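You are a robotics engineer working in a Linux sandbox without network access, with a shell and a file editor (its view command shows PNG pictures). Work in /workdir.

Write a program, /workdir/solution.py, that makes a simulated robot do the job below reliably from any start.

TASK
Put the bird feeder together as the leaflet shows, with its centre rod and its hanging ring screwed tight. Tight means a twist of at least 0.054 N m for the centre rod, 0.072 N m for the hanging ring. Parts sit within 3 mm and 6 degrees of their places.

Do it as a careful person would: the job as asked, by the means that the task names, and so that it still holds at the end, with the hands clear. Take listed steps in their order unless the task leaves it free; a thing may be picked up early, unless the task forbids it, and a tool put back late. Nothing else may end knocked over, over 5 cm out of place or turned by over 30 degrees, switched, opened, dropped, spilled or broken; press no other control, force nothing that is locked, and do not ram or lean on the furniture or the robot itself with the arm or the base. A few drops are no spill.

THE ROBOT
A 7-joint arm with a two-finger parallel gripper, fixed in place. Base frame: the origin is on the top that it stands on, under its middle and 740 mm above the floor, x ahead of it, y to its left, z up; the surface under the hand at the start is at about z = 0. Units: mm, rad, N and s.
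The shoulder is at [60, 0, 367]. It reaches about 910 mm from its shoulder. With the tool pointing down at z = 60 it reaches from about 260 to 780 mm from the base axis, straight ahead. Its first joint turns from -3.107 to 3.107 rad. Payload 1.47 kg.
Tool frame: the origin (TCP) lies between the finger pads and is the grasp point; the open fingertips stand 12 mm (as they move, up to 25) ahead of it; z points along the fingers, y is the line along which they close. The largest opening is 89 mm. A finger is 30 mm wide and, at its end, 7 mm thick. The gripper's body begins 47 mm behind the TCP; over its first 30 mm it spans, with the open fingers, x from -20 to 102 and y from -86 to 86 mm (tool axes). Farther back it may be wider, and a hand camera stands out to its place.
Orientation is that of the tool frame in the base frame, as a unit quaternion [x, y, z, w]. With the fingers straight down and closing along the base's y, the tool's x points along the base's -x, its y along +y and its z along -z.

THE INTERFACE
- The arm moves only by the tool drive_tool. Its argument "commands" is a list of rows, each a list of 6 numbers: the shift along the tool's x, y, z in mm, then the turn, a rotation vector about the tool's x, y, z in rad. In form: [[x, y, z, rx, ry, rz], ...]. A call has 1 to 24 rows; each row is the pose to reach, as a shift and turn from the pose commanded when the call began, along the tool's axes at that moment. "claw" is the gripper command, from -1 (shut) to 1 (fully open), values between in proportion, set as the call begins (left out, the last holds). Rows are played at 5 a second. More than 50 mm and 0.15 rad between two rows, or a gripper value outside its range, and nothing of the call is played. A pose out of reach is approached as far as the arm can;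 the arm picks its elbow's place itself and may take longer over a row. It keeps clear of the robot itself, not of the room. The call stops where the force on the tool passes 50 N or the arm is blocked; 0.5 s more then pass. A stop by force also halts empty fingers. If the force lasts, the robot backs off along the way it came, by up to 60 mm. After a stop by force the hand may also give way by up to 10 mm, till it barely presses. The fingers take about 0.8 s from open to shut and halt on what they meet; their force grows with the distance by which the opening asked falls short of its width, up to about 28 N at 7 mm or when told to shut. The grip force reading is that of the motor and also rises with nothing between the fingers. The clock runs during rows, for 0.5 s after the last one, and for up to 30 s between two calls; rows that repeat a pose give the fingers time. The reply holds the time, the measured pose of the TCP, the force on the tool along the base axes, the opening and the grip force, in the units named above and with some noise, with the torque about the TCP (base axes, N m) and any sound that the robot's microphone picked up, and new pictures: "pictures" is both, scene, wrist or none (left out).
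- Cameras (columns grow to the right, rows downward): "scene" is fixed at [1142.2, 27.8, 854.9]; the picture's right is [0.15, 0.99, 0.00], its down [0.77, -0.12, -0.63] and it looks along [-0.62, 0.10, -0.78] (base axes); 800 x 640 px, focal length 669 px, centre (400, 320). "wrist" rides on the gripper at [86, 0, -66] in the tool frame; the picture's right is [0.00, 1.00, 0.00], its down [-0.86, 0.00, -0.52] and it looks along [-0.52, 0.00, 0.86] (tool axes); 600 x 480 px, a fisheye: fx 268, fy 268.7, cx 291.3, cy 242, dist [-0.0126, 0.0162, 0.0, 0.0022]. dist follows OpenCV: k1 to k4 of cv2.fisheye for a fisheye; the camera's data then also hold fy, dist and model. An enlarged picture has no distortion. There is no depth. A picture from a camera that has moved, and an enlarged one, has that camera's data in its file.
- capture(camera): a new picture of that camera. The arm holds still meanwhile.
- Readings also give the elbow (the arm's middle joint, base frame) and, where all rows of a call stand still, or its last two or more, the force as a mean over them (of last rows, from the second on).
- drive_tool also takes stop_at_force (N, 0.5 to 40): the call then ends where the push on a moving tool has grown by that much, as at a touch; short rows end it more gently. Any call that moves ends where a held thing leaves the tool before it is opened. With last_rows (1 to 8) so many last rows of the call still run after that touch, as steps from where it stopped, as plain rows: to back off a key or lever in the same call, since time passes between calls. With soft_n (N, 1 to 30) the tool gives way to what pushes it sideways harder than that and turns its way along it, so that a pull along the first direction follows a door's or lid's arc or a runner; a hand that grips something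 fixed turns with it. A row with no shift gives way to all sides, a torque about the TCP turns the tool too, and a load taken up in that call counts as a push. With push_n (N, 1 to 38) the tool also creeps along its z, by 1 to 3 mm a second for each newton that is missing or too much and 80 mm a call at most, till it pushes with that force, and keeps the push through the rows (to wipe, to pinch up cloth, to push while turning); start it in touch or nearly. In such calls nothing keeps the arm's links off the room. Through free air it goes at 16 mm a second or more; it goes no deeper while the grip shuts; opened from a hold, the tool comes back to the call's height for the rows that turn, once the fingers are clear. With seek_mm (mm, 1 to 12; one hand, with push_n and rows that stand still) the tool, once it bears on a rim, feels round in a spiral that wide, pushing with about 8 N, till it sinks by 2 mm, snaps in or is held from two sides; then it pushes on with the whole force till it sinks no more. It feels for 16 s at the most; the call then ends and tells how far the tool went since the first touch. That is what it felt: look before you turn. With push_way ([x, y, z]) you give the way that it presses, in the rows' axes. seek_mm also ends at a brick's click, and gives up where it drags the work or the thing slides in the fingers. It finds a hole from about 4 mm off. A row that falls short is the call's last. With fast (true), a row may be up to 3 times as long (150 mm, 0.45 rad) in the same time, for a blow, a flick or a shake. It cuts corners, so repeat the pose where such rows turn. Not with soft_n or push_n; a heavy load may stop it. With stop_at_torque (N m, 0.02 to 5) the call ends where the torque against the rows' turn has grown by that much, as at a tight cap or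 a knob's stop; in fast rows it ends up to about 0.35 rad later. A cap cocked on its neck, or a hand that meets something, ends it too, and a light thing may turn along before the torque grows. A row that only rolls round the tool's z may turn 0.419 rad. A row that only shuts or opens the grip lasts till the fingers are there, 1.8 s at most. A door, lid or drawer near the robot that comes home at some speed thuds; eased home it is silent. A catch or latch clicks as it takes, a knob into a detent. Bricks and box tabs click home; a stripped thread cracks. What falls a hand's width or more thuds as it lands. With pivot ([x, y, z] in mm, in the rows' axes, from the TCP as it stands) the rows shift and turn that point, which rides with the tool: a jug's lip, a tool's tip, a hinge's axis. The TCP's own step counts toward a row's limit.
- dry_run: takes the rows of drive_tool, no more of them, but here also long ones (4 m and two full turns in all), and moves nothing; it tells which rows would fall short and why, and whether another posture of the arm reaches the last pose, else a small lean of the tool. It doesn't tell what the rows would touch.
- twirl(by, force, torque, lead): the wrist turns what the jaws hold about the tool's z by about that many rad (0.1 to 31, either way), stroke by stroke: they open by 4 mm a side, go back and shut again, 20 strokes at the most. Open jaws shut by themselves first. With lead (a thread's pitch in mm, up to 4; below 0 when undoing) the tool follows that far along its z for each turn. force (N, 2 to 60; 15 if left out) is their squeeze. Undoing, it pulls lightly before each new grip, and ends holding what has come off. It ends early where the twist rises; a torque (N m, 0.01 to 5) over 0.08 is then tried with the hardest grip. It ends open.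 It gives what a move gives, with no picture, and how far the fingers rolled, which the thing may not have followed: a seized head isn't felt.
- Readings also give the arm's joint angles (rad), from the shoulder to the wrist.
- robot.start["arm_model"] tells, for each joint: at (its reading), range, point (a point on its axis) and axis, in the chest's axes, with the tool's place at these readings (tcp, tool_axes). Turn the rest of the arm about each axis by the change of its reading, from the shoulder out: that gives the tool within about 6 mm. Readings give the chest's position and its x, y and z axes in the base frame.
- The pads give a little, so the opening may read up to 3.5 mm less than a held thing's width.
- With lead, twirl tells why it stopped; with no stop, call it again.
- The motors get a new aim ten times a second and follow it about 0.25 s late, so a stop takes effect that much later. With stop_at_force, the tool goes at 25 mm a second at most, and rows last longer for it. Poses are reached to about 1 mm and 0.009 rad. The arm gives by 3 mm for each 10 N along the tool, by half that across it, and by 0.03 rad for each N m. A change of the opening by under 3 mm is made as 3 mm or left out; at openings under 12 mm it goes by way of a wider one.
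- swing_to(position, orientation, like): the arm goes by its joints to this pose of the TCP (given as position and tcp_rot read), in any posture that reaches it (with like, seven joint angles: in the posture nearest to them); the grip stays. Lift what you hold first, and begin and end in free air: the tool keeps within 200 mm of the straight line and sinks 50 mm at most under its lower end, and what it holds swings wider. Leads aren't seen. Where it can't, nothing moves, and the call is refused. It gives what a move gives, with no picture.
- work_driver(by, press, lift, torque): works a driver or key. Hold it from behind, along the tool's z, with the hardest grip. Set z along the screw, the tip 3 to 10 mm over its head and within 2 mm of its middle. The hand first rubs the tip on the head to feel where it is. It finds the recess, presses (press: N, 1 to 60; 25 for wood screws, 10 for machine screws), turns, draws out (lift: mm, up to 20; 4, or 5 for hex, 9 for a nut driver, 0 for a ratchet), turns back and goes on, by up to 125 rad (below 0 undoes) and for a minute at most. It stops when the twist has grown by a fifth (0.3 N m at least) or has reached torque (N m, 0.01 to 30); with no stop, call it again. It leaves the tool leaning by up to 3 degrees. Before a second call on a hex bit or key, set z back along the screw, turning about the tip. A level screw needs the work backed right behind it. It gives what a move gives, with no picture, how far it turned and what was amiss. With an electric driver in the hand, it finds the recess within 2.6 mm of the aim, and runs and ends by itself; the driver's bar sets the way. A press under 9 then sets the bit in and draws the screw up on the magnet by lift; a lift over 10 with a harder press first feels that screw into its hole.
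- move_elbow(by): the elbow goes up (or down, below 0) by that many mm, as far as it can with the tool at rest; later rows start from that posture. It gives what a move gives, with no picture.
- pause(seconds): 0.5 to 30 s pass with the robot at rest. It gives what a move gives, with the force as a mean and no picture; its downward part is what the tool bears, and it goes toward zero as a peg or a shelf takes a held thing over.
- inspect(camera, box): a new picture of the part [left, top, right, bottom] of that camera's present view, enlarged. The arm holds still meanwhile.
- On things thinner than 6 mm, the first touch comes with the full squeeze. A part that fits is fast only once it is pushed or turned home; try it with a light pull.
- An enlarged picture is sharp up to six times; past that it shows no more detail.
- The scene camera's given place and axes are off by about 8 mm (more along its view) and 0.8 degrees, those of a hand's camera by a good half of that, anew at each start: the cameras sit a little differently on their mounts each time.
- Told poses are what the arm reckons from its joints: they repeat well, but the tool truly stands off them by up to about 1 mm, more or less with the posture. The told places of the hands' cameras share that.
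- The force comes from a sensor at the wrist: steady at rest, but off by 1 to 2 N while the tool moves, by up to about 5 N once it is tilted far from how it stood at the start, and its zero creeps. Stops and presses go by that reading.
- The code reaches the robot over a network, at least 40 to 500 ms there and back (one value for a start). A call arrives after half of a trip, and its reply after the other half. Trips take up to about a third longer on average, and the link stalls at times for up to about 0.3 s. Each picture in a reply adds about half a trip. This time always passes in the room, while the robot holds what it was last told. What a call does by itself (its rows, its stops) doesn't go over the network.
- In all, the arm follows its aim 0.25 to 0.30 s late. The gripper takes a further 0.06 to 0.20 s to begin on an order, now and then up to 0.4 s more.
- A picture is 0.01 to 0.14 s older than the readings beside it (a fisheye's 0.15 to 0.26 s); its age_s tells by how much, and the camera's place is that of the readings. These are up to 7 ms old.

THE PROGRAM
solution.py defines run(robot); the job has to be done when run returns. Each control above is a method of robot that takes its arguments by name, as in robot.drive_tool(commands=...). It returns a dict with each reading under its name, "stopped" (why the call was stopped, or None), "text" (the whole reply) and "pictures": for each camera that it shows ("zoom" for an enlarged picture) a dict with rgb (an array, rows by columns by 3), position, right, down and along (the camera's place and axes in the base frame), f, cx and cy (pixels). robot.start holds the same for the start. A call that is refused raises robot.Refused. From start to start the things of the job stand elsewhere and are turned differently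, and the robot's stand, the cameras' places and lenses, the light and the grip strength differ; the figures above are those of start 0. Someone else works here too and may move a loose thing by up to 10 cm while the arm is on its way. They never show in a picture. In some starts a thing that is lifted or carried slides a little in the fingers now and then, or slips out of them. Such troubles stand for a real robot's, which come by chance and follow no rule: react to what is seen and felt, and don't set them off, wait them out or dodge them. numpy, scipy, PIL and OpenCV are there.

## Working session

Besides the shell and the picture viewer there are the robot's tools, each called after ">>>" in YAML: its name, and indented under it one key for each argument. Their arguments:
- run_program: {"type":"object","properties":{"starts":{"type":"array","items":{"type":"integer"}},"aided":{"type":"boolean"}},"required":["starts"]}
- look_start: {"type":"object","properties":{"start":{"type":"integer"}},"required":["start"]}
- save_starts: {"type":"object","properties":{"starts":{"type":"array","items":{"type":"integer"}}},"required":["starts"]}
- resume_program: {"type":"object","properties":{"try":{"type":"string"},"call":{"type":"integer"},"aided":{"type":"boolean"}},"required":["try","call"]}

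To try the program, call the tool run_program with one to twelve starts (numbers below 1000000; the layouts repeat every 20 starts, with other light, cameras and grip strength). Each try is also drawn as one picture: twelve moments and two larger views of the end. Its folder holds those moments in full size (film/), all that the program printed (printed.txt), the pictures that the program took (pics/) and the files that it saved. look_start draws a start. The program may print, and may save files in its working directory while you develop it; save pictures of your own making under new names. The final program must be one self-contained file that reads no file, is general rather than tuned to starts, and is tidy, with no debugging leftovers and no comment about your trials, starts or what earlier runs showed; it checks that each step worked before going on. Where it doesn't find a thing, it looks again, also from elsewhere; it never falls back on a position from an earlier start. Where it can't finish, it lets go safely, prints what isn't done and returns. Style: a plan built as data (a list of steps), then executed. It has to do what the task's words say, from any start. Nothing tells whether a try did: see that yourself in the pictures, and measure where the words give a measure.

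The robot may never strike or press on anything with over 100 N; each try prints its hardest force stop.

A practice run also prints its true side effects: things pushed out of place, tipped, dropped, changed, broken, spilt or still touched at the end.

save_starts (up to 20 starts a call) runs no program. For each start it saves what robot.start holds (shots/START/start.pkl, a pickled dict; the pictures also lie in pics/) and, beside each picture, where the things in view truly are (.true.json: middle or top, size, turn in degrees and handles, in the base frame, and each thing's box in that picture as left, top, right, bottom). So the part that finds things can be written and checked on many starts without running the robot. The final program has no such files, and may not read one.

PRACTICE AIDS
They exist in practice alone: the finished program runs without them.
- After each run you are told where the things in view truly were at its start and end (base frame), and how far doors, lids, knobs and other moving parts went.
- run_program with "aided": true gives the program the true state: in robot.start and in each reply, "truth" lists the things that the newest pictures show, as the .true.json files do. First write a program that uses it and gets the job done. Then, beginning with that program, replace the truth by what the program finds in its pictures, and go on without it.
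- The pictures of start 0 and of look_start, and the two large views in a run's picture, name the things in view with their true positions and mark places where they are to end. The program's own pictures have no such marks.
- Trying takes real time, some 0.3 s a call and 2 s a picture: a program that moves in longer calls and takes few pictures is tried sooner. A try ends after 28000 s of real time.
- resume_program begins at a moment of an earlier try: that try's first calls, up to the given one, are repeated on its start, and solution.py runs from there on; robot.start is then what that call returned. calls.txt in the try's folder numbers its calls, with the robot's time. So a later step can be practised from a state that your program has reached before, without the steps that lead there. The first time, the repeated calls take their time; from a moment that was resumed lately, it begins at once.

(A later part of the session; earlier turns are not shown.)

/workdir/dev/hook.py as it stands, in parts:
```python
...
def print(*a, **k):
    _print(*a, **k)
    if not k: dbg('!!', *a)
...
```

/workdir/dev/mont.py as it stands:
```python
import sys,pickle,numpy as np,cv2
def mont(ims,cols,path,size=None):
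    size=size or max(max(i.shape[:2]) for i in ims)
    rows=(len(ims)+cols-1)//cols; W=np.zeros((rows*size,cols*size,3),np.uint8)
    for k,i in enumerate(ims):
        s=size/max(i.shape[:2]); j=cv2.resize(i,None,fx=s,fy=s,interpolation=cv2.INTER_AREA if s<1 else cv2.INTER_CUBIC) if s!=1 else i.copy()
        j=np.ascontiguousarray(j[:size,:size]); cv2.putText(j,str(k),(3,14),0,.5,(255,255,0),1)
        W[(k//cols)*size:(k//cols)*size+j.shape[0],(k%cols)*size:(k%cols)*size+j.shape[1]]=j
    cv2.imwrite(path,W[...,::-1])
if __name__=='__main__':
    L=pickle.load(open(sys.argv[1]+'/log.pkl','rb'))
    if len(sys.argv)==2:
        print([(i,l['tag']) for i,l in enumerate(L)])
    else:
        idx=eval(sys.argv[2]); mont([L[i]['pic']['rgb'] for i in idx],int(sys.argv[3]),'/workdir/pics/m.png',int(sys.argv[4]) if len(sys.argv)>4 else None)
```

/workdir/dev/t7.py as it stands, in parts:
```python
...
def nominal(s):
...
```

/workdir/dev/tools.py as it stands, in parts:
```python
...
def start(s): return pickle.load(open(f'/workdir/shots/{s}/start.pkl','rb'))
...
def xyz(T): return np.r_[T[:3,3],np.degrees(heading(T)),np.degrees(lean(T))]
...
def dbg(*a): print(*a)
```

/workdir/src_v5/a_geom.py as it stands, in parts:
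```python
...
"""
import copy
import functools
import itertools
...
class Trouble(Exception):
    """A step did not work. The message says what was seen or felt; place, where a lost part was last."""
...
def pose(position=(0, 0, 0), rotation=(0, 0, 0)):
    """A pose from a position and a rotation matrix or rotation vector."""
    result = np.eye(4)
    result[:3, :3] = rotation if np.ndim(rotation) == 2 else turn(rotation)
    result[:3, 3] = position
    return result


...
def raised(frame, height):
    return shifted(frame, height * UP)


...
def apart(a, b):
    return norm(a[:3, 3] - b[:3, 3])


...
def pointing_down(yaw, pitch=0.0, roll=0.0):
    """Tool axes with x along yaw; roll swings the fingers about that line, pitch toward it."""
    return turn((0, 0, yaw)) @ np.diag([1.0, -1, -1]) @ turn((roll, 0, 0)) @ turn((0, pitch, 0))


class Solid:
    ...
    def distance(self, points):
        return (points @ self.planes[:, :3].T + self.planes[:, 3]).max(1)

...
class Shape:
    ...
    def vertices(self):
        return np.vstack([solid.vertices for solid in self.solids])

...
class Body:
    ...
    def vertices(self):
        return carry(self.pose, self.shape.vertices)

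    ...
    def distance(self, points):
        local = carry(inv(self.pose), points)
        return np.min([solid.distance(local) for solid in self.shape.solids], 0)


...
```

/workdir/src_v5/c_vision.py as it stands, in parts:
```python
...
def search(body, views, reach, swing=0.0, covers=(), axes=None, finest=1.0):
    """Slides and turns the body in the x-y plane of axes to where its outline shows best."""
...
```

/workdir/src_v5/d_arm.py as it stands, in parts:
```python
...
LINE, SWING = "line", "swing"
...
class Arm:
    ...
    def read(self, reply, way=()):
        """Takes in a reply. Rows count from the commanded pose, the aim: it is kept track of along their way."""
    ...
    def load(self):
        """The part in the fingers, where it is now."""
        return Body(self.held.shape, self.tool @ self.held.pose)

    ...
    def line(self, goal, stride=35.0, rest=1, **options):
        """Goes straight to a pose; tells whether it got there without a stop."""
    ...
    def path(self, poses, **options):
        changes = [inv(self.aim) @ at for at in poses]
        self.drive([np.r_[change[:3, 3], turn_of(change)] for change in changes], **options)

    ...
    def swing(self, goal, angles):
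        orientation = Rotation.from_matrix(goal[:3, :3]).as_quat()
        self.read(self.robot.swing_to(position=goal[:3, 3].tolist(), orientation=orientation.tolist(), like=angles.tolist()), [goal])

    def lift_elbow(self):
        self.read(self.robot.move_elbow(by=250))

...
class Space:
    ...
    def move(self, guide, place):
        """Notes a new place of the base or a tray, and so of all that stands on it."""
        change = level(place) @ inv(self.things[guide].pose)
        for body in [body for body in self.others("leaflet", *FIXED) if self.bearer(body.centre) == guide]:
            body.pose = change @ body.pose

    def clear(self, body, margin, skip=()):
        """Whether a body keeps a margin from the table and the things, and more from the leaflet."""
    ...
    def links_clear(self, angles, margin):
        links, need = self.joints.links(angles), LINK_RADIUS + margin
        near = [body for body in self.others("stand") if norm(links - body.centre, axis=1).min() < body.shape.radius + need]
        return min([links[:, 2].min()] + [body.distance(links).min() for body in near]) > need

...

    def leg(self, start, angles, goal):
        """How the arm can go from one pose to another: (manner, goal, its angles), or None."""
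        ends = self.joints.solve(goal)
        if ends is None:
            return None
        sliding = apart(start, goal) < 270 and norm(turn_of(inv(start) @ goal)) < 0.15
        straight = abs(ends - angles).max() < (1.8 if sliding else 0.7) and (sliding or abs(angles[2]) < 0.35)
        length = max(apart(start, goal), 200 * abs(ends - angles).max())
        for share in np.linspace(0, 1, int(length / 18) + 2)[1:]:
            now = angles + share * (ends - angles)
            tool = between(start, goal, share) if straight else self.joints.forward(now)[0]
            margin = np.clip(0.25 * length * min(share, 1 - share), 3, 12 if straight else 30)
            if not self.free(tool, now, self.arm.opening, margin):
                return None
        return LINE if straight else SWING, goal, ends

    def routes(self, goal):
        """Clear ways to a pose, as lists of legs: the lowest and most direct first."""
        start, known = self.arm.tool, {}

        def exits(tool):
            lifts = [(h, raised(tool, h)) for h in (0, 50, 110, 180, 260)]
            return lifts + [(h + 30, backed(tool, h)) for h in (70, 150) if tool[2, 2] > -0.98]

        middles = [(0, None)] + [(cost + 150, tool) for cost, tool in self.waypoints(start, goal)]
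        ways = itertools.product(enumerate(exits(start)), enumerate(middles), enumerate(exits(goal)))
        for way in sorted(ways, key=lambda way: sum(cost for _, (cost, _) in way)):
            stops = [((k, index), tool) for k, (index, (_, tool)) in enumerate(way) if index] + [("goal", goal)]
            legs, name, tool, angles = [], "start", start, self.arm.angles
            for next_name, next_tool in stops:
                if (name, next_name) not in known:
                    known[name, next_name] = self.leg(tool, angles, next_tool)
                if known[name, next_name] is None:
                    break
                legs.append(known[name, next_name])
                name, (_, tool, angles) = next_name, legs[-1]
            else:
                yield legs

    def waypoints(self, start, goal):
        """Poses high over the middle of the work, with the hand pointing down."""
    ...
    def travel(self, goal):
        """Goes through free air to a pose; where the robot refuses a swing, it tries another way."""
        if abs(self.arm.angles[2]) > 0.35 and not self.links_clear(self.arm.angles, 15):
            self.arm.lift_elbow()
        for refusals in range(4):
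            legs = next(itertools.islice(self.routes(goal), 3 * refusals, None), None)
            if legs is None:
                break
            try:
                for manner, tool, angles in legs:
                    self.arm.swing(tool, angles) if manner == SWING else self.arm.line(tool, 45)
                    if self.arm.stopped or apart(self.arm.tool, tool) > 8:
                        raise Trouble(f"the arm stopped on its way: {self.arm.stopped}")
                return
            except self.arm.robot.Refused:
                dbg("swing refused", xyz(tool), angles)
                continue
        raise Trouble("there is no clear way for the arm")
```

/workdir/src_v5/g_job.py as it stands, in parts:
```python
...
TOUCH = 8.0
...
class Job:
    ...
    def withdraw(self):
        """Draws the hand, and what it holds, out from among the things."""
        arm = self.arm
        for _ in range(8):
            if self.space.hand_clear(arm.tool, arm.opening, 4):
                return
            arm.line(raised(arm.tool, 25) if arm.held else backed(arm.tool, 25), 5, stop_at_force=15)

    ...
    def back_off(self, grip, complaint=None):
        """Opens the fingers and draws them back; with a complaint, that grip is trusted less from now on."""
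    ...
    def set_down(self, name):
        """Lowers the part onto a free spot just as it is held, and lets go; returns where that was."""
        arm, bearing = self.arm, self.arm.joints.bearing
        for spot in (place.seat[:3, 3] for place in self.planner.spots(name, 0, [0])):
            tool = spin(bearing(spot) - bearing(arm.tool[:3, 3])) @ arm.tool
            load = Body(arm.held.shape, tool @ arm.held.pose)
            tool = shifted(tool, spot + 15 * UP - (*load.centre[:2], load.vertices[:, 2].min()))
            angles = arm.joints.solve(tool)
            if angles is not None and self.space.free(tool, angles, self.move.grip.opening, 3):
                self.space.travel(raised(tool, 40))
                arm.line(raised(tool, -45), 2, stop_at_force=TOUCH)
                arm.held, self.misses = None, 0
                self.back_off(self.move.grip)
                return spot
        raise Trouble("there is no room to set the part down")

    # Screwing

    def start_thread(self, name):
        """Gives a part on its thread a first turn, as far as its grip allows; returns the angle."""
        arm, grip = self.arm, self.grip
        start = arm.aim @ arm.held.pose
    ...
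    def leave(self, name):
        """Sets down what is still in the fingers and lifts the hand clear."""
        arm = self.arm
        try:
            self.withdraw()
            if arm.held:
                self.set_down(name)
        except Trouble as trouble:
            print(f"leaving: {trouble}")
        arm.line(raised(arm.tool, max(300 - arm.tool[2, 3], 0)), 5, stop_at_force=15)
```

```bash
cd /workdir/dev; cat v.py | head -30; cat tools.py | head -40; grep -h "swing refused" ../runs/02[0-5]*/dbg.log | cut -c1-150
```

```text
from tools import *
# v.py run idx,idx,.. [raw]  : logged pictures with the model (as known when taken) drawn in
L=load(sys.argv[1]); ims=[]; raw=len(sys.argv)>3 and 'r' in sys.argv[3]; nxt=len(sys.argv)>3 and 'n' in sys.argv[3]
for i in eval('['+sys.argv[2]+']'):
    l=L['views'][i]; v=logview(l); src=L['views'][i+1] if nxt and i+1<len(L['views']) else (dict(things=L['things']) if nxt else l)
    B=[b for n,b in bodies(src).items() if n not in('stand','mast','leaflet','room')]
    if l['held']: B.append(Body(SHAPES[l['held'][0]],l.get('at',l['tool'])@l['held'][1]))
    im=cv2.resize(v.rgb,(600,600*v.size[1]//v.size[0])); im=(255*(im/255.)**.75).astype(np.uint8); k=600/v.size[0]
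    if not raw:
        for j,b in enumerate(B):
            P=visible_edges(b,v,[o for o in B if o is not b],5)[0]
            for u in (v.project(P)+.5)*k-.5: cv2.circle(im,tuple((u*16).astype(int).tolist()),12,(255,0,255) if not(l['held'] and b is B[-1]) else (0,255,255),-1,16,4)
    cv2.putText(im,'%d #%d'%(i,l['call']),(5,20),0,.6,(255,255,0),2); ims.append(im)
show(ims,int(sys.argv[4]) if len(sys.argv)>4 else 3)
import sys,pickle,glob,json; sys.path.insert(0,'/workdir/dev')
import numpy as np
np.set_printoptions(precision=2,suppress=True,linewidth=200)
for f in sorted(glob.glob('/workdir/src/*.py')): exec(compile(open(f).read(),f,'exec'),globals())
from mont import mont
M0=np.array([[0,1,0],[-.8557,0,-.5175],[-.5175,0,.8557]]).T; m0=np.array([86,0,-66.])
def overlay(view,bodies,covers=(),crop=True,size=600,pad=15,gamma=1):
    U=[view.project(visible_edges(b,view,covers,3)[0]) for b in bodies]; A=np.vstack(U)
    lo,hi=np.zeros(2,int),view.size
    if crop and len(A): lo=np.maximum(A.min(0)-pad,0).astype(int); hi=np.minimum(A.max(0)+pad,view.size).astype(int)
    im=view.rgb[lo[1]:hi[1],lo[0]:hi[0]]; k=size/max(im.shape[:2]); im=cv2.resize(im,None,fx=k,fy=k,interpolation=cv2.INTER_CUBIC)
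    if gamma!=1: im=(255*(im/255.)**gamma).astype(np.uint8)
    for j,V in enumerate(U):
        for u in (V-lo+.5)*k-.5: cv2.circle(im,tuple((u*16).astype(int).tolist()),11,[(255,0,255),(0,255,255),(255,255,0)][j%3],-1,16,4)
    return im
def oldview(l,cal=pickle.load(open('/workdir/dev/cal0.pkl','rb'))):
    if l['camera']=='scene': return View(l['pic'])
    T=told_pose(l['pic'])[:3,:3]@M0.T
    return View(l['pic'],pose(l['pic']['position']-T@m0-[1.2,-1.2,0],T),pose(m0+cal[3:],turn(cal[:3])@M0))
def start(s): return pickle.load(open(f'/workdir/shots/{s}/start.pkl','rb'))
def truth(s): return json.load(open(f'/workdir/shots/{s}/pics/000_scene.true.json'))['things']
def show(ims,cols=3,size=None): mont(ims,min(cols,len(ims)),'/workdir/pics/m.png',size)
def xyz(T): return np.r_[T[:3,3],np.degrees(heading(T)),np.degrees(lean(T))]
def load(run):
    import os
    d=f'/workdir/runs/{run}/'; L=pickle.load(open(d+'log.pkl','rb')) if os.path.exists(d+'log.pkl') else {}
    if 'views' not in L:
        L['views']=[]
        with open(d+'log.stream','rb') as f:
            while f.peek(1): L['views'].append(pickle.load(f))
        L.setdefault('things',L['views'][-1]['things'])
    return L
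def logview(l,mount=None):
    v=View(l['pic'],l['tool'],l['mount'] if mount is None else mount,[Body(hand_shape(round(l['opening']),False),l['tool'])] if l['tool'] is not None else [],l.get('tint',(-.08,.08,0)))
    if l['tool'] is None and l.get('scene') is not None: v.pose=l['scene']; v.covers=[Body(hand_shape(round(l['opening'])),l['at'])]
    return v
def bodies(l): return {n:Body(SHAPES[n.split()[0]],p) for n,p in l['things'].items()}
class FakeRobot:
    def __init__(s,n): s.start=start(n)
def fake(n,things=None,mount=None,tool=None):
#107 p20 swing refused [599.8   30.52 353.12 -48.19 136.02] [-0.21  0.81  0.09  0.89  0.46  2.03  0.79]
#111 p20 swing refused [560.26   4.29 292.78 -34.86 136.09] [-0.19  0.75  0.05  1.12  0.31  1.96  0.48]
#106 p20 swing refused [591.57 134.8  293.12  53.95 135.98] [ 0.46  1.05 -0.09  0.61 -0.35  2.13 -0.64]
#107 p20 swing refused [591.57 134.8  293.12  53.95 135.98] [ 0.46  1.05 -0.09  0.61 -0.35  2.13 -0.64]
#113 p20 swing refused [589.32   2.11 353.37 -48.43 136.02] [-0.26  0.78  0.08  0.93  0.43  2.04  0.74]
#114 p20 swing refused [589.32   2.11 353.37 -48.43 136.02] [-0.26  0.78  0.08  0.93  0.43  2.04  0.74]
#108 p20 swing refused [559.93   7.77 292.66 -30.71 135.77] [-0.16  0.78  0.04  1.07  0.28  2.    0.44]
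#108 p20 swing refused [606.7   25.35 292.66 -34.1  136.09] [-0.15  1.11  0.09  0.51  0.34  2.19  0.61]
#109 p20 swing refused [606.7   25.35 292.66 -34.1  136.09] [-0.15  1.11  0.09  0.51  0.34  2.19  0.61]
#105 p20 swing refused [551.79 104.21 352.64  44.36 135.85] [ 0.4   0.8  -0.05  0.87 -0.31  2.17 -0.51]
#104 p20 swing refused [551.82 103.44 352.43  44.9  136.07] [ 0.4   0.79 -0.05  0.89 -0.31  2.15 -0.52]
#103 p20 swing refused [582.81  33.13 352.47 -47.83 136.01] [-0.21  0.71  0.08  1.05  0.45  1.98  0.75]
#104 p20 swing refused [582.81  33.13 352.47 -47.83 136.01] [-0.21  0.71  0.08  1.05  0.45  1.98  0.75]
#104 p20 swing refused [582.81  33.13 422.47 -47.83 136.01] [-0.22  0.78  0.09  0.74  0.5   2.19  0.87]
#105 p20 swing refused [615.5   -2.87 292.83 -47.83 136.01] [-0.25  0.96  0.09  0.79  0.41  2.01  0.71]
#105 p20 swing refused [615.5   -2.87 292.83 -47.83 136.01] [-0.25  0.96  0.09  0.79  0.41  2.01  0.71]
#106 p20 swing refused [615.5   -2.87 292.83 -47.83 136.01] [-0.25  0.96  0.09  0.79  0.41  2.01  0.71]
#106 p20 swing refused [582.81  33.13 422.47 -47.83 136.01] [-0.22  0.78  0.09  0.74  0.5   2.19  0.87]
#107 p20 swing refused [615.5   -2.87 292.83 -47.83 136.01] [-0.25  0.96  0.09  0.79  0.41  2.01  0.71]
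#107 p20 swing refused [615.5   -2.87 292.83 -47.83 136.01] [-0.25  0.96  0.09  0.79  0.41  2.01  0.71]
#108 p20 swing refused [615.5   -2.87 292.83 -47.83 136.01] [-0.25  0.96  0.09  0.79  0.41  2.01  0.71]
#109 p20 swing refused [582.81  33.13 352.47 -47.83 136.01] [-0.21  0.71  0.08  1.05  0.45  1.98  0.75]
#107 p20 swing refused [555.57  34.74 353.59  11.93 141.94] [ 0.11  0.76 -0.01  0.88 -0.07  2.16 -0.13]
#108 p20 swing refused [555.57  34.74 353.59  11.93 141.94] [ 0.11  0.76 -0.01  0.88 -0.07  2.16 -0.13]
#108 p20 swing refused [599.08  27.15 352.35 -51.67 136.18] [-0.23  0.75  0.09  0.99  0.48  1.96  0.81]
#109 p20 swing refused [599.08  27.15 352.35 -51.67 136.18] [-0.23  0.75  0.09  0.99  0.48  1.96  0.81]
```

```bash
cd /workdir/dev; cat > t60.py <<'E'
from tools import *
import re
print(np.array(start(100)['arm_model']['range']))
Q=[]
for f in sorted(glob.glob('../runs/02[0-5]*/calls.log')):
    for l in open(f):
        m=re.search(r" q \[([^\]]*)\]",l)
        if m and m.group(1).strip(): Q.append((np.array(m.group(1).split(),float),l.split()[1],f.split('/')[2],l.split()[0]))
A=np.array([q[0] for q in Q]); print(A.min(0),A.max(0))
for k in np.argsort(-A[:,5])[:40]: print(Q[k])
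E
timeout 100 python3 t60.py
```

```text
[[-3.05  3.05]
 [-2.02  2.06]
 [-3.05  3.05]
 [-0.05  3.16]
 [-3.05  3.05]
 [-1.66  3.11]
 [-3.05  3.05]]
[-2.48 -0.86 -2.06  0.42 -1.51 -1.38 -3.02] [1.53 1.61 2.16 3.03 1.71 2.05 2.95]
(array([ 0.25,  0.84, -0.06,  0.85, -0.31,  2.05, -0.58]), 'swing_to', '025_start31', '242')
(array([0.02, 0.72, 0.01, 1.15, 0.  , 2.04, 0.02]), 'swing_to', '022_start17', '109')
(array([ 0.33,  0.81, -0.06,  0.91, -0.3 ,  2.04, -0.55]), 'swing_to', '024_start34', '239')
(array([ 0.27,  0.82, -0.07,  0.89, -0.32,  2.03, -0.59]), 'swing_to', '025_start51', '237')
(array([ 0.26,  0.82, -0.06,  0.89, -0.32,  2.03, -0.59]), 'swing_to', '022_start11', '248')
(array([ 0.34,  0.81, -0.07,  0.92, -0.3 ,  2.03, -0.56]), 'swing_to', '024_start14', '262')
(array([ 0.27,  0.83, -0.07,  0.89, -0.31,  2.03, -0.59]), 'swing_to', '024_start11', '239')
(array([ 0.33,  0.8 , -0.05,  0.94, -0.32,  2.02, -0.56]), 'swing_to', '025_start34', '239')
(array([ 0.25,  1.02, -0.07,  0.71, -0.3 ,  2.02, -0.57]), 'swing_to', '025_start44', '241')
(array([0.04, 0.81, 0.04, 0.98, 0.07, 2.02, 0.16]), 'swing_to', '025_start31', '109')
(array([ 0.27,  1.  , -0.09,  0.73, -0.29,  2.  , -0.58]), 'swing_to', '024_start24', '243')
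(array([ 0.39,  0.79, -0.04,  1.05, -0.29,  2.  , -0.45]), 'swing_to', '024_start34', '107')
(array([0.08, 0.66, 0.01, 1.25, 0.01, 2.  , 0.02]), 'swing_to', '024_start20', '108')
(array([-0.93,  0.66,  0.13,  1.26, -0.09,  2.  ,  0.  ]), 'drive_tool', '024_start22', '108')
(array([ 0.41,  0.79, -0.07,  1.05, -0.28,  2.  , -0.46]), 'swing_to', '024_start14', '107')
(array([0.03, 0.68, 0.  , 1.23, 0.01, 2.  , 0.02]), 'swing_to', '022_start16', '109')
(array([ 0.21,  1.01, -0.08,  0.72, -0.3 ,  2.  , -0.59]), 'swing_to', '020_start8', '247')
(array([-0.23,  0.96,  0.08,  0.81,  0.4 ,  1.99,  0.68]), 'drive_tool', '024_start21', '123')
(array([-0.07,  1.16,  0.08,  0.65,  0.33,  1.99,  0.6 ]), 'drive_tool', '025_start23', '127')
(array([ 0.38,  0.78, -0.03,  1.07, -0.3 ,  1.99, -0.46]), 'swing_to', '025_start34', '106')
(array([-0.95,  0.65,  0.17,  1.28, -0.12,  1.99, -0.  ]), 'drive_tool', '020_start2', '107')
(array([ 0.32,  0.79, -0.05,  1.06, -0.31,  1.98, -0.48]), 'swing_to', '024_start11', '109')
(array([ 0.2 ,  0.87, -0.08,  0.77, -0.28,  1.97, -0.65]), 'swing_to', '020_start6', '240')
(array([ 0.25,  0.97, -0.09,  0.8 , -0.32,  1.96, -0.63]), 'swing_to', '024_start28', '240')
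(array([-0.04,  0.82,  0.08,  1.02,  0.37,  1.95,  0.62]), 'swing_to', '025_start23', '110')
(array([-0.14,  1.06,  0.04,  0.83,  0.33,  1.95,  0.5 ]), 'drive_tool', '024_start31', '128')
(array([-0.23,  0.92,  0.07,  0.89,  0.41,  1.95,  0.68]), 'drive_tool', '025_start41', '128')
(array([-0.11,  0.76,  0.04,  1.11,  0.36,  1.94,  0.54]), 'swing_to', '024_start31', '111')
(array([ 0.46,  0.81, -0.07,  1.03, -0.38,  1.94, -0.64]), 'swing_to', '020_start3', '114')
(array([-0.21,  1.02,  0.04,  0.89,  0.3 ,  1.93,  0.45]), 'drive_tool', '020_start8', '133')
(array([-0.28,  0.76,  0.27,  1.15,  0.21,  1.93,  0.56]), 'drive_tool', '024_start24', '110')
(array([ 0.31,  0.81, -0.08,  1.04, -0.38,  1.93, -0.63]), 'swing_to', '025_start58', '104')
(array([ 0.29,  0.83, -0.04,  1.04, -0.23,  1.92, -0.4 ]), 'swing_to', '025_start46', '220')
(array([-0.27,  0.93,  0.07,  0.87,  0.45,  1.92,  0.74]), 'drive_tool', '025_start46', '129')
(array([-0.09,  0.78,  0.05,  1.04,  0.27,  1.92,  0.48]), 'swing_to', '025_start21', '105')
(array([ 0.41,  0.75, -0.05,  1.13, -0.38,  1.92, -0.58]), 'swing_to', '022_start10', '109')
(array([ 0.27,  1.2 , -0.05,  0.66, -0.29,  1.92, -0.51]), 'drive_tool', '025_start31', '254')
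(array([0.02, 0.76, 0.01, 1.24, 0.  , 1.91, 0.02]), 'drive_tool', '022_start17', '110')
(array([0.02, 0.76, 0.01, 1.24, 0.  , 1.91, 0.02]), 'drive_tool', '022_start17', '111')
(array([-0.13,  1.3 ,  0.07,  0.52,  0.35,  1.9 ,  0.66]), 'drive_tool', '022_start12', '444')
```

```bash
cd /workdir; for d in runs/02[0245]_*; do [ -f $d/dbg.log ] && echo "$(basename $d): $(grep '!!' $d/dbg.log | grep -v '!! ==\|!! calls\|!! review' | sed 's/.*!! //' | uniq -c | sed 's/^ *//' | tr '\n' ';' | cut -c1-420)"; done
```

```text
020_start2: 
020_start3: 1 pane 3: the part does not go in;3 pane 4: the part does not go in;1 perch 1: the part does not go in;
020_start5: 1 cone: the fingers did not close on the part;1 cone: the part is not where it was seen;1 pane 3: the part slipped out of the fingers;1 pane 3: the part is not where it was seen;3 pane 3: the part does not go in;
020_start6: 
020_start8: 1 perch 2: no grip is in reach;1 frame: the fingers met something on their way;
020_start9: 
022_start10: 1 frame: the fingers did not close on the part;1 frame: the part is not where it was seen;1 washer: the part catches on something;1 washer: the part slipped out of the fingers;
022_start11: 12 pane 4: the part is not where it was seen;
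022_start12: 1 pane 3: the part is not where it was seen;4 pane 4: the part was not found;
022_start13: 1 cone: the part is not where it was seen;
022_start14: 1 looking round: the feeder base and the trays were not found;1 looking round: the arm stopped on its way: the force on the tool passed its limit at 320 N (the readings are from after the stop); the commanded pose is now the measured one;1 looking round: the arm stopped on its way: the force on the tool passed its limit at 142 N (the readings are from after the stop); the commanded pose is now the measured one;
022_start16: 
022_start17: 
022_start18: 
022_start19: 1 washer: the part slipped out of the fingers;
024_start11: 2 perch 4: the part is not where it was seen;
024_start14: 1 perch 2: the part is not where it was seen;
024_start20: 
024_start21: 1 post 3: no grip is in reach;3 pane 4: the part is not where it was seen;
024_start22: 1 washer: the lift was stopped: stopped in row 4: the held thing left the tool; the commanded pose is now the measured one;1 washer: the part slipped out of the fingers;
024_start23: 3 looking round: there is no clear way for the arm;
024_start24: 
024_start25: 1 roof: the fingers did not close on the part;1 roof: the part is not where it was seen;
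024_start28: 
024_start31: 4 pane 1: the part does not go in;1 pane 1: the part does not show in its place;8 pane 1: the part is not where it was seen;
024_start32: 1 ring: the part is not where it was seen;
024_start34: 4 pane 3: the part does not go in;1 frame: the part does not go in;1 frame: the part does not show in the fingers;
025_start21: 1 post 3: no grip is in reach;
025_start23: 
025_start31: 
025_start34: 1 perch 2: the part is not where it was seen;
025_start41: 2 cone: there is no clear way for the arm;1 post 3: no grip is in reach;
025_start44: 1 frame: the fingers did not close on the part;1 frame: the part is not where it was seen;
025_start45: 
025_start46: 1 frame: the part is not where it was seen;
025_start49: 1 pane 4: the part does not go in;
025_start51: 1 washer: the fingers did not close on the part;
025_start52: 
025_start58: 
```

```bash
cd /workdir/dev; cat ed.py; cat > /tmp/e1.py <<'E'
import sys; sys.path.insert(0,'/workdir/dev')
def sub(f,a,b):
    p='/workdir/src/'+f; s=open(p).read(); assert s.count(a)==1,(f,a,s.count(a)); open(p,'w').write(s.replace(a,b))
sub('d_arm.py','''        """Goes through free air to a pose; where the robot refuses a swing, it tries another way."""
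        if abs(self.arm.angles[2]) > 0.35 and not self.links_clear(self.arm.angles, 15):
            self.arm.lift_elbow()
        for refusals in range(4):
            legs = next(itertools.islice(self.routes(goal), 3 * refusals, None), None)
            if legs is None:
                break
            try:
                for manner, tool, angles in legs:
                    self.arm.swing(tool, angles) if manner == SWING else self.arm.line(tool, 45)
                    if self.arm.stopped or apart(self.arm.tool, tool) > 8:
                        raise Trouble(f"the arm stopped on its way: {self.arm.stopped}")
                return
            except self.arm.robot.Refused:
                dbg("swing refused", xyz(tool), angles)
                continue
        raise Trouble("there is no clear way for the arm")
''','''        """Goes through free air to a pose; where the robot refuses a swing, it takes a way without that one."""
        arm, refused = self.arm, []
        if abs(arm.angles[2]) > 0.35 and not self.links_clear(arm.angles, 15):
            arm.lift_elbow()
        for _ in range(8):
            legs = self.route(goal, refused)
            try:
                for manner, tool, angles in legs:
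                    if manner == SWING:
                        arm.swing(tool, angles)
                    else:
                        arm.line(tool, 45)
                    if arm.stopped or apart(arm.tool, tool) > 8:
                        raise Trouble(f"the arm stopped on its way: {arm.stopped}")
                return
            except arm.robot.Refused:
                dbg("swing refused", xyz(tool), angles)
                refused.append(tool)
        raise Trouble("the robot refused every way that was tried")
''')
sub('d_arm.py','''    def routes(self, goal):
        """Clear ways to a pose, as lists of legs: the lowest and most direct first."""
''','''    def route(self, goal, refused):
        """The lowest and most direct way to a pose that is clear, as a list of legs."""
''')
sub('d_arm.py','''                    known[name, next_name] = self.leg(tool, angles, next_tool)
''','''                    known[name, next_name] = self.leg(tool, angles, next_tool, refused)
''')
sub('d_arm.py','''            else:
                yield legs
''','''            else:
                return legs
        raise Trouble("there is no clear way for the arm")
''')
sub('d_arm.py','''    def leg(self, start, angles, goal):
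        """How the arm can go from one pose to another: (manner, goal, its angles), or None."""
''','''    def leg(self, start, angles, goal, refused):
        """How the arm can go from one pose to another: (manner, goal, its angles), or None.

        refused holds the poses that the robot would not swing to.
        """
''')
sub('d_arm.py','''        length = max(apart(start, goal), 200 * abs(ends - angles).max())
''','''        if not straight and any(distance(goal, other) < 1 for other in refused):
            return None
        length = max(apart(start, goal), 200 * abs(ends - angles).max())
''')
sub('g_job.py','''                self.space.travel(raised(tool, 40))
                arm.line(raised(tool, -45), 2, stop_at_force=TOUCH)
                arm.held, self.misses = None, 0
                self.back_off(self.move.grip)
                return spot
        raise Trouble("there is no room to set the part down")
''','''                self.space.travel(raised(tool, 40))
                self.let_down()
                return spot
        raise Trouble("there is no room to set the part down")

    def let_down(self):
        """Lowers the part until something bears it, and lets go."""
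        arm = self.arm
        arm.line(raised(arm.tool, -30 - arm.load.vertices[:, 2].min()), 2, stop_at_force=TOUCH)
        arm.held, self.misses = None, 0
        self.back_off(self.move.grip)
''')
sub('g_job.py','''        """Lowers the part onto a free spot just as it is held, and lets go; returns where that was."""''','''        """Sets the part on a free spot just as it is held; returns where that was."""''')
sub('g_job.py','''        """Sets down what is still in the fingers and lifts the hand clear."""
        arm = self.arm
        try:
            self.withdraw()
            if arm.held:
                self.set_down(name)
        except Trouble as trouble:
            print(f"leaving: {trouble}")
''','''        """Sets down what is still in the fingers, on a free spot or else right below, and lifts the hand clear."""
        arm = self.arm
        with contextlib.suppress(Trouble):
            self.withdraw()
            if arm.held:
                self.set_down(name)
        with contextlib.suppress(Trouble):
            if arm.held:
                self.let_down()
''')
sub('a_geom.py','import copy\n','import contextlib\nimport copy\n')
E
python3 /tmp/e1.py; cd /workdir; grep -n "routes\|\.leg(" -r src dev/*.py | head; sed -n 1,60p dev/t7.py
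```

```text
def edit(p,*pairs):
    p='/workdir/src/'+p; s=open(p).read()
    for a,b in pairs:
        assert a in s,(p,a)
        s=s.replace(a,b)
    open(p,'w').write(s)
def cut(p,a,b,new):
    p='/workdir/src/'+p; s=open(p).read(); i=s.index(a); j=s.index(b,i) if b else len(s)
    open(p,'w').write(s[:i]+new+s[j:])
src/d_arm.py:282:                    known[name, next_name] = self.leg(tool, angles, next_tool, refused)
dev/t21.py:9:print(next(job.space.routes(goal),None))
dev/t46.py:12:    t=raised(arm.tool,h); print(h,arm.joints.solve(t),sp.leg(arm.tool,arm.angles,t) is not None)
from tools import *
import time
# offline planning of a whole job on nominal places
def nominal(s):
    T=truth(s); arm,sp=fake(s); job=Job(FakeRobot(s)); th=job.things
    g=lambda n:[t for t in T if t['name']==n]
    P=lambda t,z:pose((*t['centre'][:2],z),(0,0,rad(t['yaw'])))
    th['base']=Body(SHAPES['base'],P(g('feeder base')[0],0)); th['rack']=Body(SHAPES['rack'],P(g('grooved post')[0],0)); [th.__setitem__(f'{k} {n}',Body(SHAPES[k],th['rack'].pose@h)) for k,H in HOLDERS.items() for n,h in enumerate(H,1)]
    tr=P(g('copper roof')[0],0)@pose((-41,-61,0)); th['tray']=Body(SHAPES['tray'],tr)
    for kind,p in dict(frame=(-61,-83),roof=(41,61),cone=(71,-88),washer=(-84,19),ring=(-84,101.5)).items(): th[kind]=Body(SHAPES[kind],tr@pose((*p,4)))
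    v=View(start(s)['pictures']['scene']); a=heading(th['rack'].pose); b=th['base'].pose; b=b@spin(np.round(wrap(a-heading(b))/(np.pi/2))*np.pi/2)
    th['leaflet']=search(Body(SHAPES['leaflet'],b@pose((0,200,0))),[v],130,.25,finest=3)
    out=job.arm.joints.bearing(b[:3,3]); th['base'].pose=b@spin(min(QUARTERS,key=lambda side:abs(wrap(heading(b)+side-out))))
    return job
def solve(job,step,quiet=False):
    out=[]
    for _ in range(4):
        t=time.time(); m=job.planner.choose(step)
        if m is None: return out+['NONE %.0fs'%(time.time()-t)]
        job.things[step.name].pose=raised(job.planner.frame(m.place)@m.seat,-m.place.drop)
        out.append('%s/g%d%s'%('F' if m.place.final else m.place.guide or ('lie' if lean(m.seat)>.5 else 'spot'),KINDS[kind_of(step.name)].grips.index(m.grip),'(%.0fs)'%(time.time()-t) if time.time()-t>3 else ''))
        if job.is_home(step): return out
    return out+['LOOP']
if __name__=='__main__':
  for s in eval(sys.argv[1]):
    job=nominal(s); print('start',s,*['%s:%s'%(step.name,'>'.join(solve(job,step))) for step in PLAN],flush=True)
```

```bash
cd /workdir; for r in 020_start5 022_start10 022_start19 024_start22; do echo == $r; n=$(grep -n "slipped" runs/$r/dbg.log | head -1 | cut -d: -f1); sed -n "$((n-4)),$((n+1))p" runs/$r/dbg.log | cut -c1-200; c=$(sed -n "${n}p" runs/$r/dbg.log | sed 's/#\([0-9]*\).*/\1/'); awk -v c=$c '$1>=c-3 && $1<=c' runs/$r/calls.log | cut -c1-330; done; ./b end
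```

```text
== 020_start5
#292 p71 !! == pane 2 call 292 real 1083
#292 p71 plan pane 3 final grip 6 [669.79 364.09  94.8   44.87]
#295 p72 confirm pane 3 0.89 [-0.21  0.01  0.01  0.66]
#298 p72 gap 2.8 [ 0.2 -0.1 -0.5]
#299 p72 !! pane 3: the part slipped out of the fingers
#305 p74 follow rack 0.72 [-0.18 -0.43  0.75  0.04]
296 drive_tool {} 1 [-0.09  0.25 21.89  0.    0.   -0.01] -> 715.2 [660.3, 353.3, 132.4] f [0.0, 0.0, -1.3] m [0.04, -0.03, -0.02] gap 12.8 q [ 0.46  0.81  0.07  1.56  0.12  0.44 -0.39] [] 1.2s
297 drive_tool {'stop_at_force': 7} 12 [ 0.06 -0.12 40.03 -0.   -0.   -0.  ] -> 718.6 [670.1, 363.8, 95.1] f [0.2, -0.1, -0.6] m [0.04, -0.01, 0.01] gap 12.8 q [ 0.47  0.93  0.07  1.46  0.11  0.42 -0.38] [] 2.5s
298 drive_tool {'claw': -1.0} 2 [0. 0. 0. 0. 0. 0.] -> 720.3 [670.0, 363.8, 95.1] f [0.2, -0.1, -0.5] m [0.05, 0.0, 0.01] gap 2.8 q [ 0.47  0.93  0.07  1.46  0.11  0.42 -0.38] ['mean force: [0.19, -0.08, -0.57]'] 2.4s
299 drive_tool {'stop_at_force': 14} 7 [  8.67   0.28 -23.67  -0.    -0.     0.  ] -> 722.5 [670.1, 363.8, 120.3] f [0.1, -0.6, -0.9] m [0.12, -0.03, 0.02] gap 0.0 q [ 0.47  0.88  0.07  1.47  0.1   0.46 -0.38] ['stopped in row 7: the held thing left the tool; the commanded pose is now the measured one'] 3.2s
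== 022_start10
#483 p119 side view 0.81 [-0.56  0.8   2.67] [-0.03 -0.02 -6.62]
#483 p119 merits [[-47.0, -9.0], [-20.0, -11.0], [-46.0, -6.0], [-53.0, -7.0], [-53.0, -12.0], [-51.0, -7.0], [-66.0, -17.0], [-61.0, -11.0], [-62.0, -26.0]] [12.6  0.7  2.7  3.4  6.2  7.8 10.8 11.9]
#483 p119 merits [[-47.0, -9.0], [-27.0, -5.0], [-48.0, -6.0], [-53.0, -7.0], [-53.0, -12.0], [-51.0, -7.0], [-66.0, -17.0], [-61.0, -11.0], [-62.0, -26.0]] [16.6 16.7  2.7  3.4  6.2  7.8 10.8 11.9]
#483 p119 load 0.35 [10.04 -3.59 -0.33] [24.24 14.12  8.35] ['0.33/218', '0.44/44']
#484 p119 !! washer: the part slipped out of the fingers
#490 p121 follow base 0.74 [-0.19 -0.11  0.57  0.24]
481 inspect {'camera': 'wrist', 'box': [220, 224, 357, 360]} pic 117
482 inspect {'camera': 'wrist', 'box': [184, 154, 398, 368]} pic 118
483 inspect {'camera': 'scene', 'box': [260, 227, 429, 395]} pic 119
484 drive_tool {'claw': -1.0} 2 [0. 0. 0. 0. 0. 0.] -> 966.7 [557.7, 87.7, 223.1] f [1.7, -0.3, -0.4] m [0.08, 0.21, 0.1] gap 0.0 q [ 0.06  0.13  0.04  2.3   0.68  0.52 -1.41] ['mean force: [1.67, -0.21, -0.38]'] 6.8s
== 022_start19
#484 p116 side view 0.81 [ 0.57  0.15 -0.56] [-5.17 -1.48 -2.8 ]
#484 p116 merits [[-46.0, -11.0], [-34.0, 1.0], [-47.0, -10.0], [-47.0, -16.0], [-55.0, -12.0], [-49.0, -16.0], [-57.0, -15.0], [-61.0, -11.0], [-63.0, -26.0]] [13.1  1.2  5.3  3.9  8.2  7.  13.7 11.6
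#484 p116 merits [[-46.0, -11.0], [-20.0, -2.0], [-41.0, -10.0], [-47.0, -16.0], [-55.0, -12.0], [-49.0, -16.0], [-57.0, -15.0], [-61.0, -11.0], [-63.0, -26.0]] [26.1 18.9  5.3  3.9  8.2  7.  13.7 11.
#484 p116 load 0.37 [ -0.93 -11.12  -0.46] [16.81 20.32 53.65] ['0.36/214', '0.32/18']
#485 p116 !! washer: the part slipped out of the fingers
#491 p118 follow base 0.65 [-0.16 -0.58  0.07  0.09]
482 inspect {'camera': 'wrist', 'box': [206, 224, 354, 372]} pic 114
483 inspect {'camera': 'wrist', 'box': [175, 159, 393, 377]} pic 115
484 inspect {'camera': 'scene', 'box': [247, 168, 458, 380]} pic 116
485 drive_tool {'claw': -1.0} 2 [0. 0. 0. 0. 0. 0.] -> 906.1 [584.3, 8.1, 222.4] f [0.2, -0.3, 0.0] m [0.06, 0.02, 0.02] gap 0.0 q [-0.12  0.18  0.07  2.25  0.65  0.49 -1.33] ['mean force: [0.02, -0.36, -0.03]'] 7.2s
== 024_start22
#444 p113 side view 0.81 [ 0.55 -0.67  1.25] [ 3.03 -0.52 -4.01]
#444 p113 merits [[-35.0, -15.0], [-4.0, -10.0], [-33.0, -18.0], [-31.0, -17.0], [-67.0, -22.0], [-20.0, -11.0], [-57.0, -26.0], [-20.0, -9.0], [-59.0, -34.0]] [11.5  2.3  5.2  3.4  9.5  7.9 12.9 11. 
#444 p113 merits [[-35.0, -15.0], [-8.0, -24.0], [-31.0, -16.0], [-31.0, -17.0], [-67.0, -22.0], [-20.0, -11.0], [-57.0, -26.0], [-20.0, -9.0], [-59.0, -34.0]] [43.1  8.1  5.2  3.4  9.5  7.9 12.9 11. 
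#444 p113 load 0.30 [ -2.11 -11.25  -0.08] [-0.05  0.01  0.79] ['0.29/168', '0.32/25']
#445 p113 !! washer: the part slipped out of the fingers
#451 p115 follow base 0.68 [0.53 0.5  0.08 0.04]
442 inspect {'camera': 'wrist', 'box': [213, 180, 370, 337]} pic 111
443 inspect {'camera': 'wrist', 'box': [156, 8, 421, 273]} pic 112
444 inspect {'camera': 'scene', 'box': [244, 198, 436, 390]} pic 113
445 drive_tool {'claw': -1.0} 2 [0. 0. 0. 0. 0. 0.] -> 967.4 [343.8, -335.5, 223.2] f [0.5, -0.5, -0.1] m [0.08, 0.08, -0.02] gap 0.0 q [-0.83  0.23 -0.03  2.04 -0.01  1.14 -0.06] ['mean force: [0.32, -0.56, 0.01]'] 27.1s
2213 solution.py
```

```bash
cd /workdir; cd dev; timeout 300 python3 - <<'E'
from t7 import *
job=nominal(101)
import time; t=time.time()
goal=raised(job.things['base'].pose@pose((0,0,250),pointing_down(0.3)),0)
print([(m,xyz(t_)) for m,t_,a in job.space.route(goal,[])],time.time()-t)
print([(m,xyz(t_)) for m,t_,a in job.space.route(goal,[goal])],time.time()-t)
E
```

```text
[('swing', array([578.  ,  41.  , 250.  ,  61.19, 180.  ]))] 0.0224606990814209
[('swing', array([578.  ,  41.  , 300.  ,  61.19, 180.  ])), ('line', array([578.  ,  41.  , 250.  ,  61.19, 180.  ]))] 0.04120516777038574
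```

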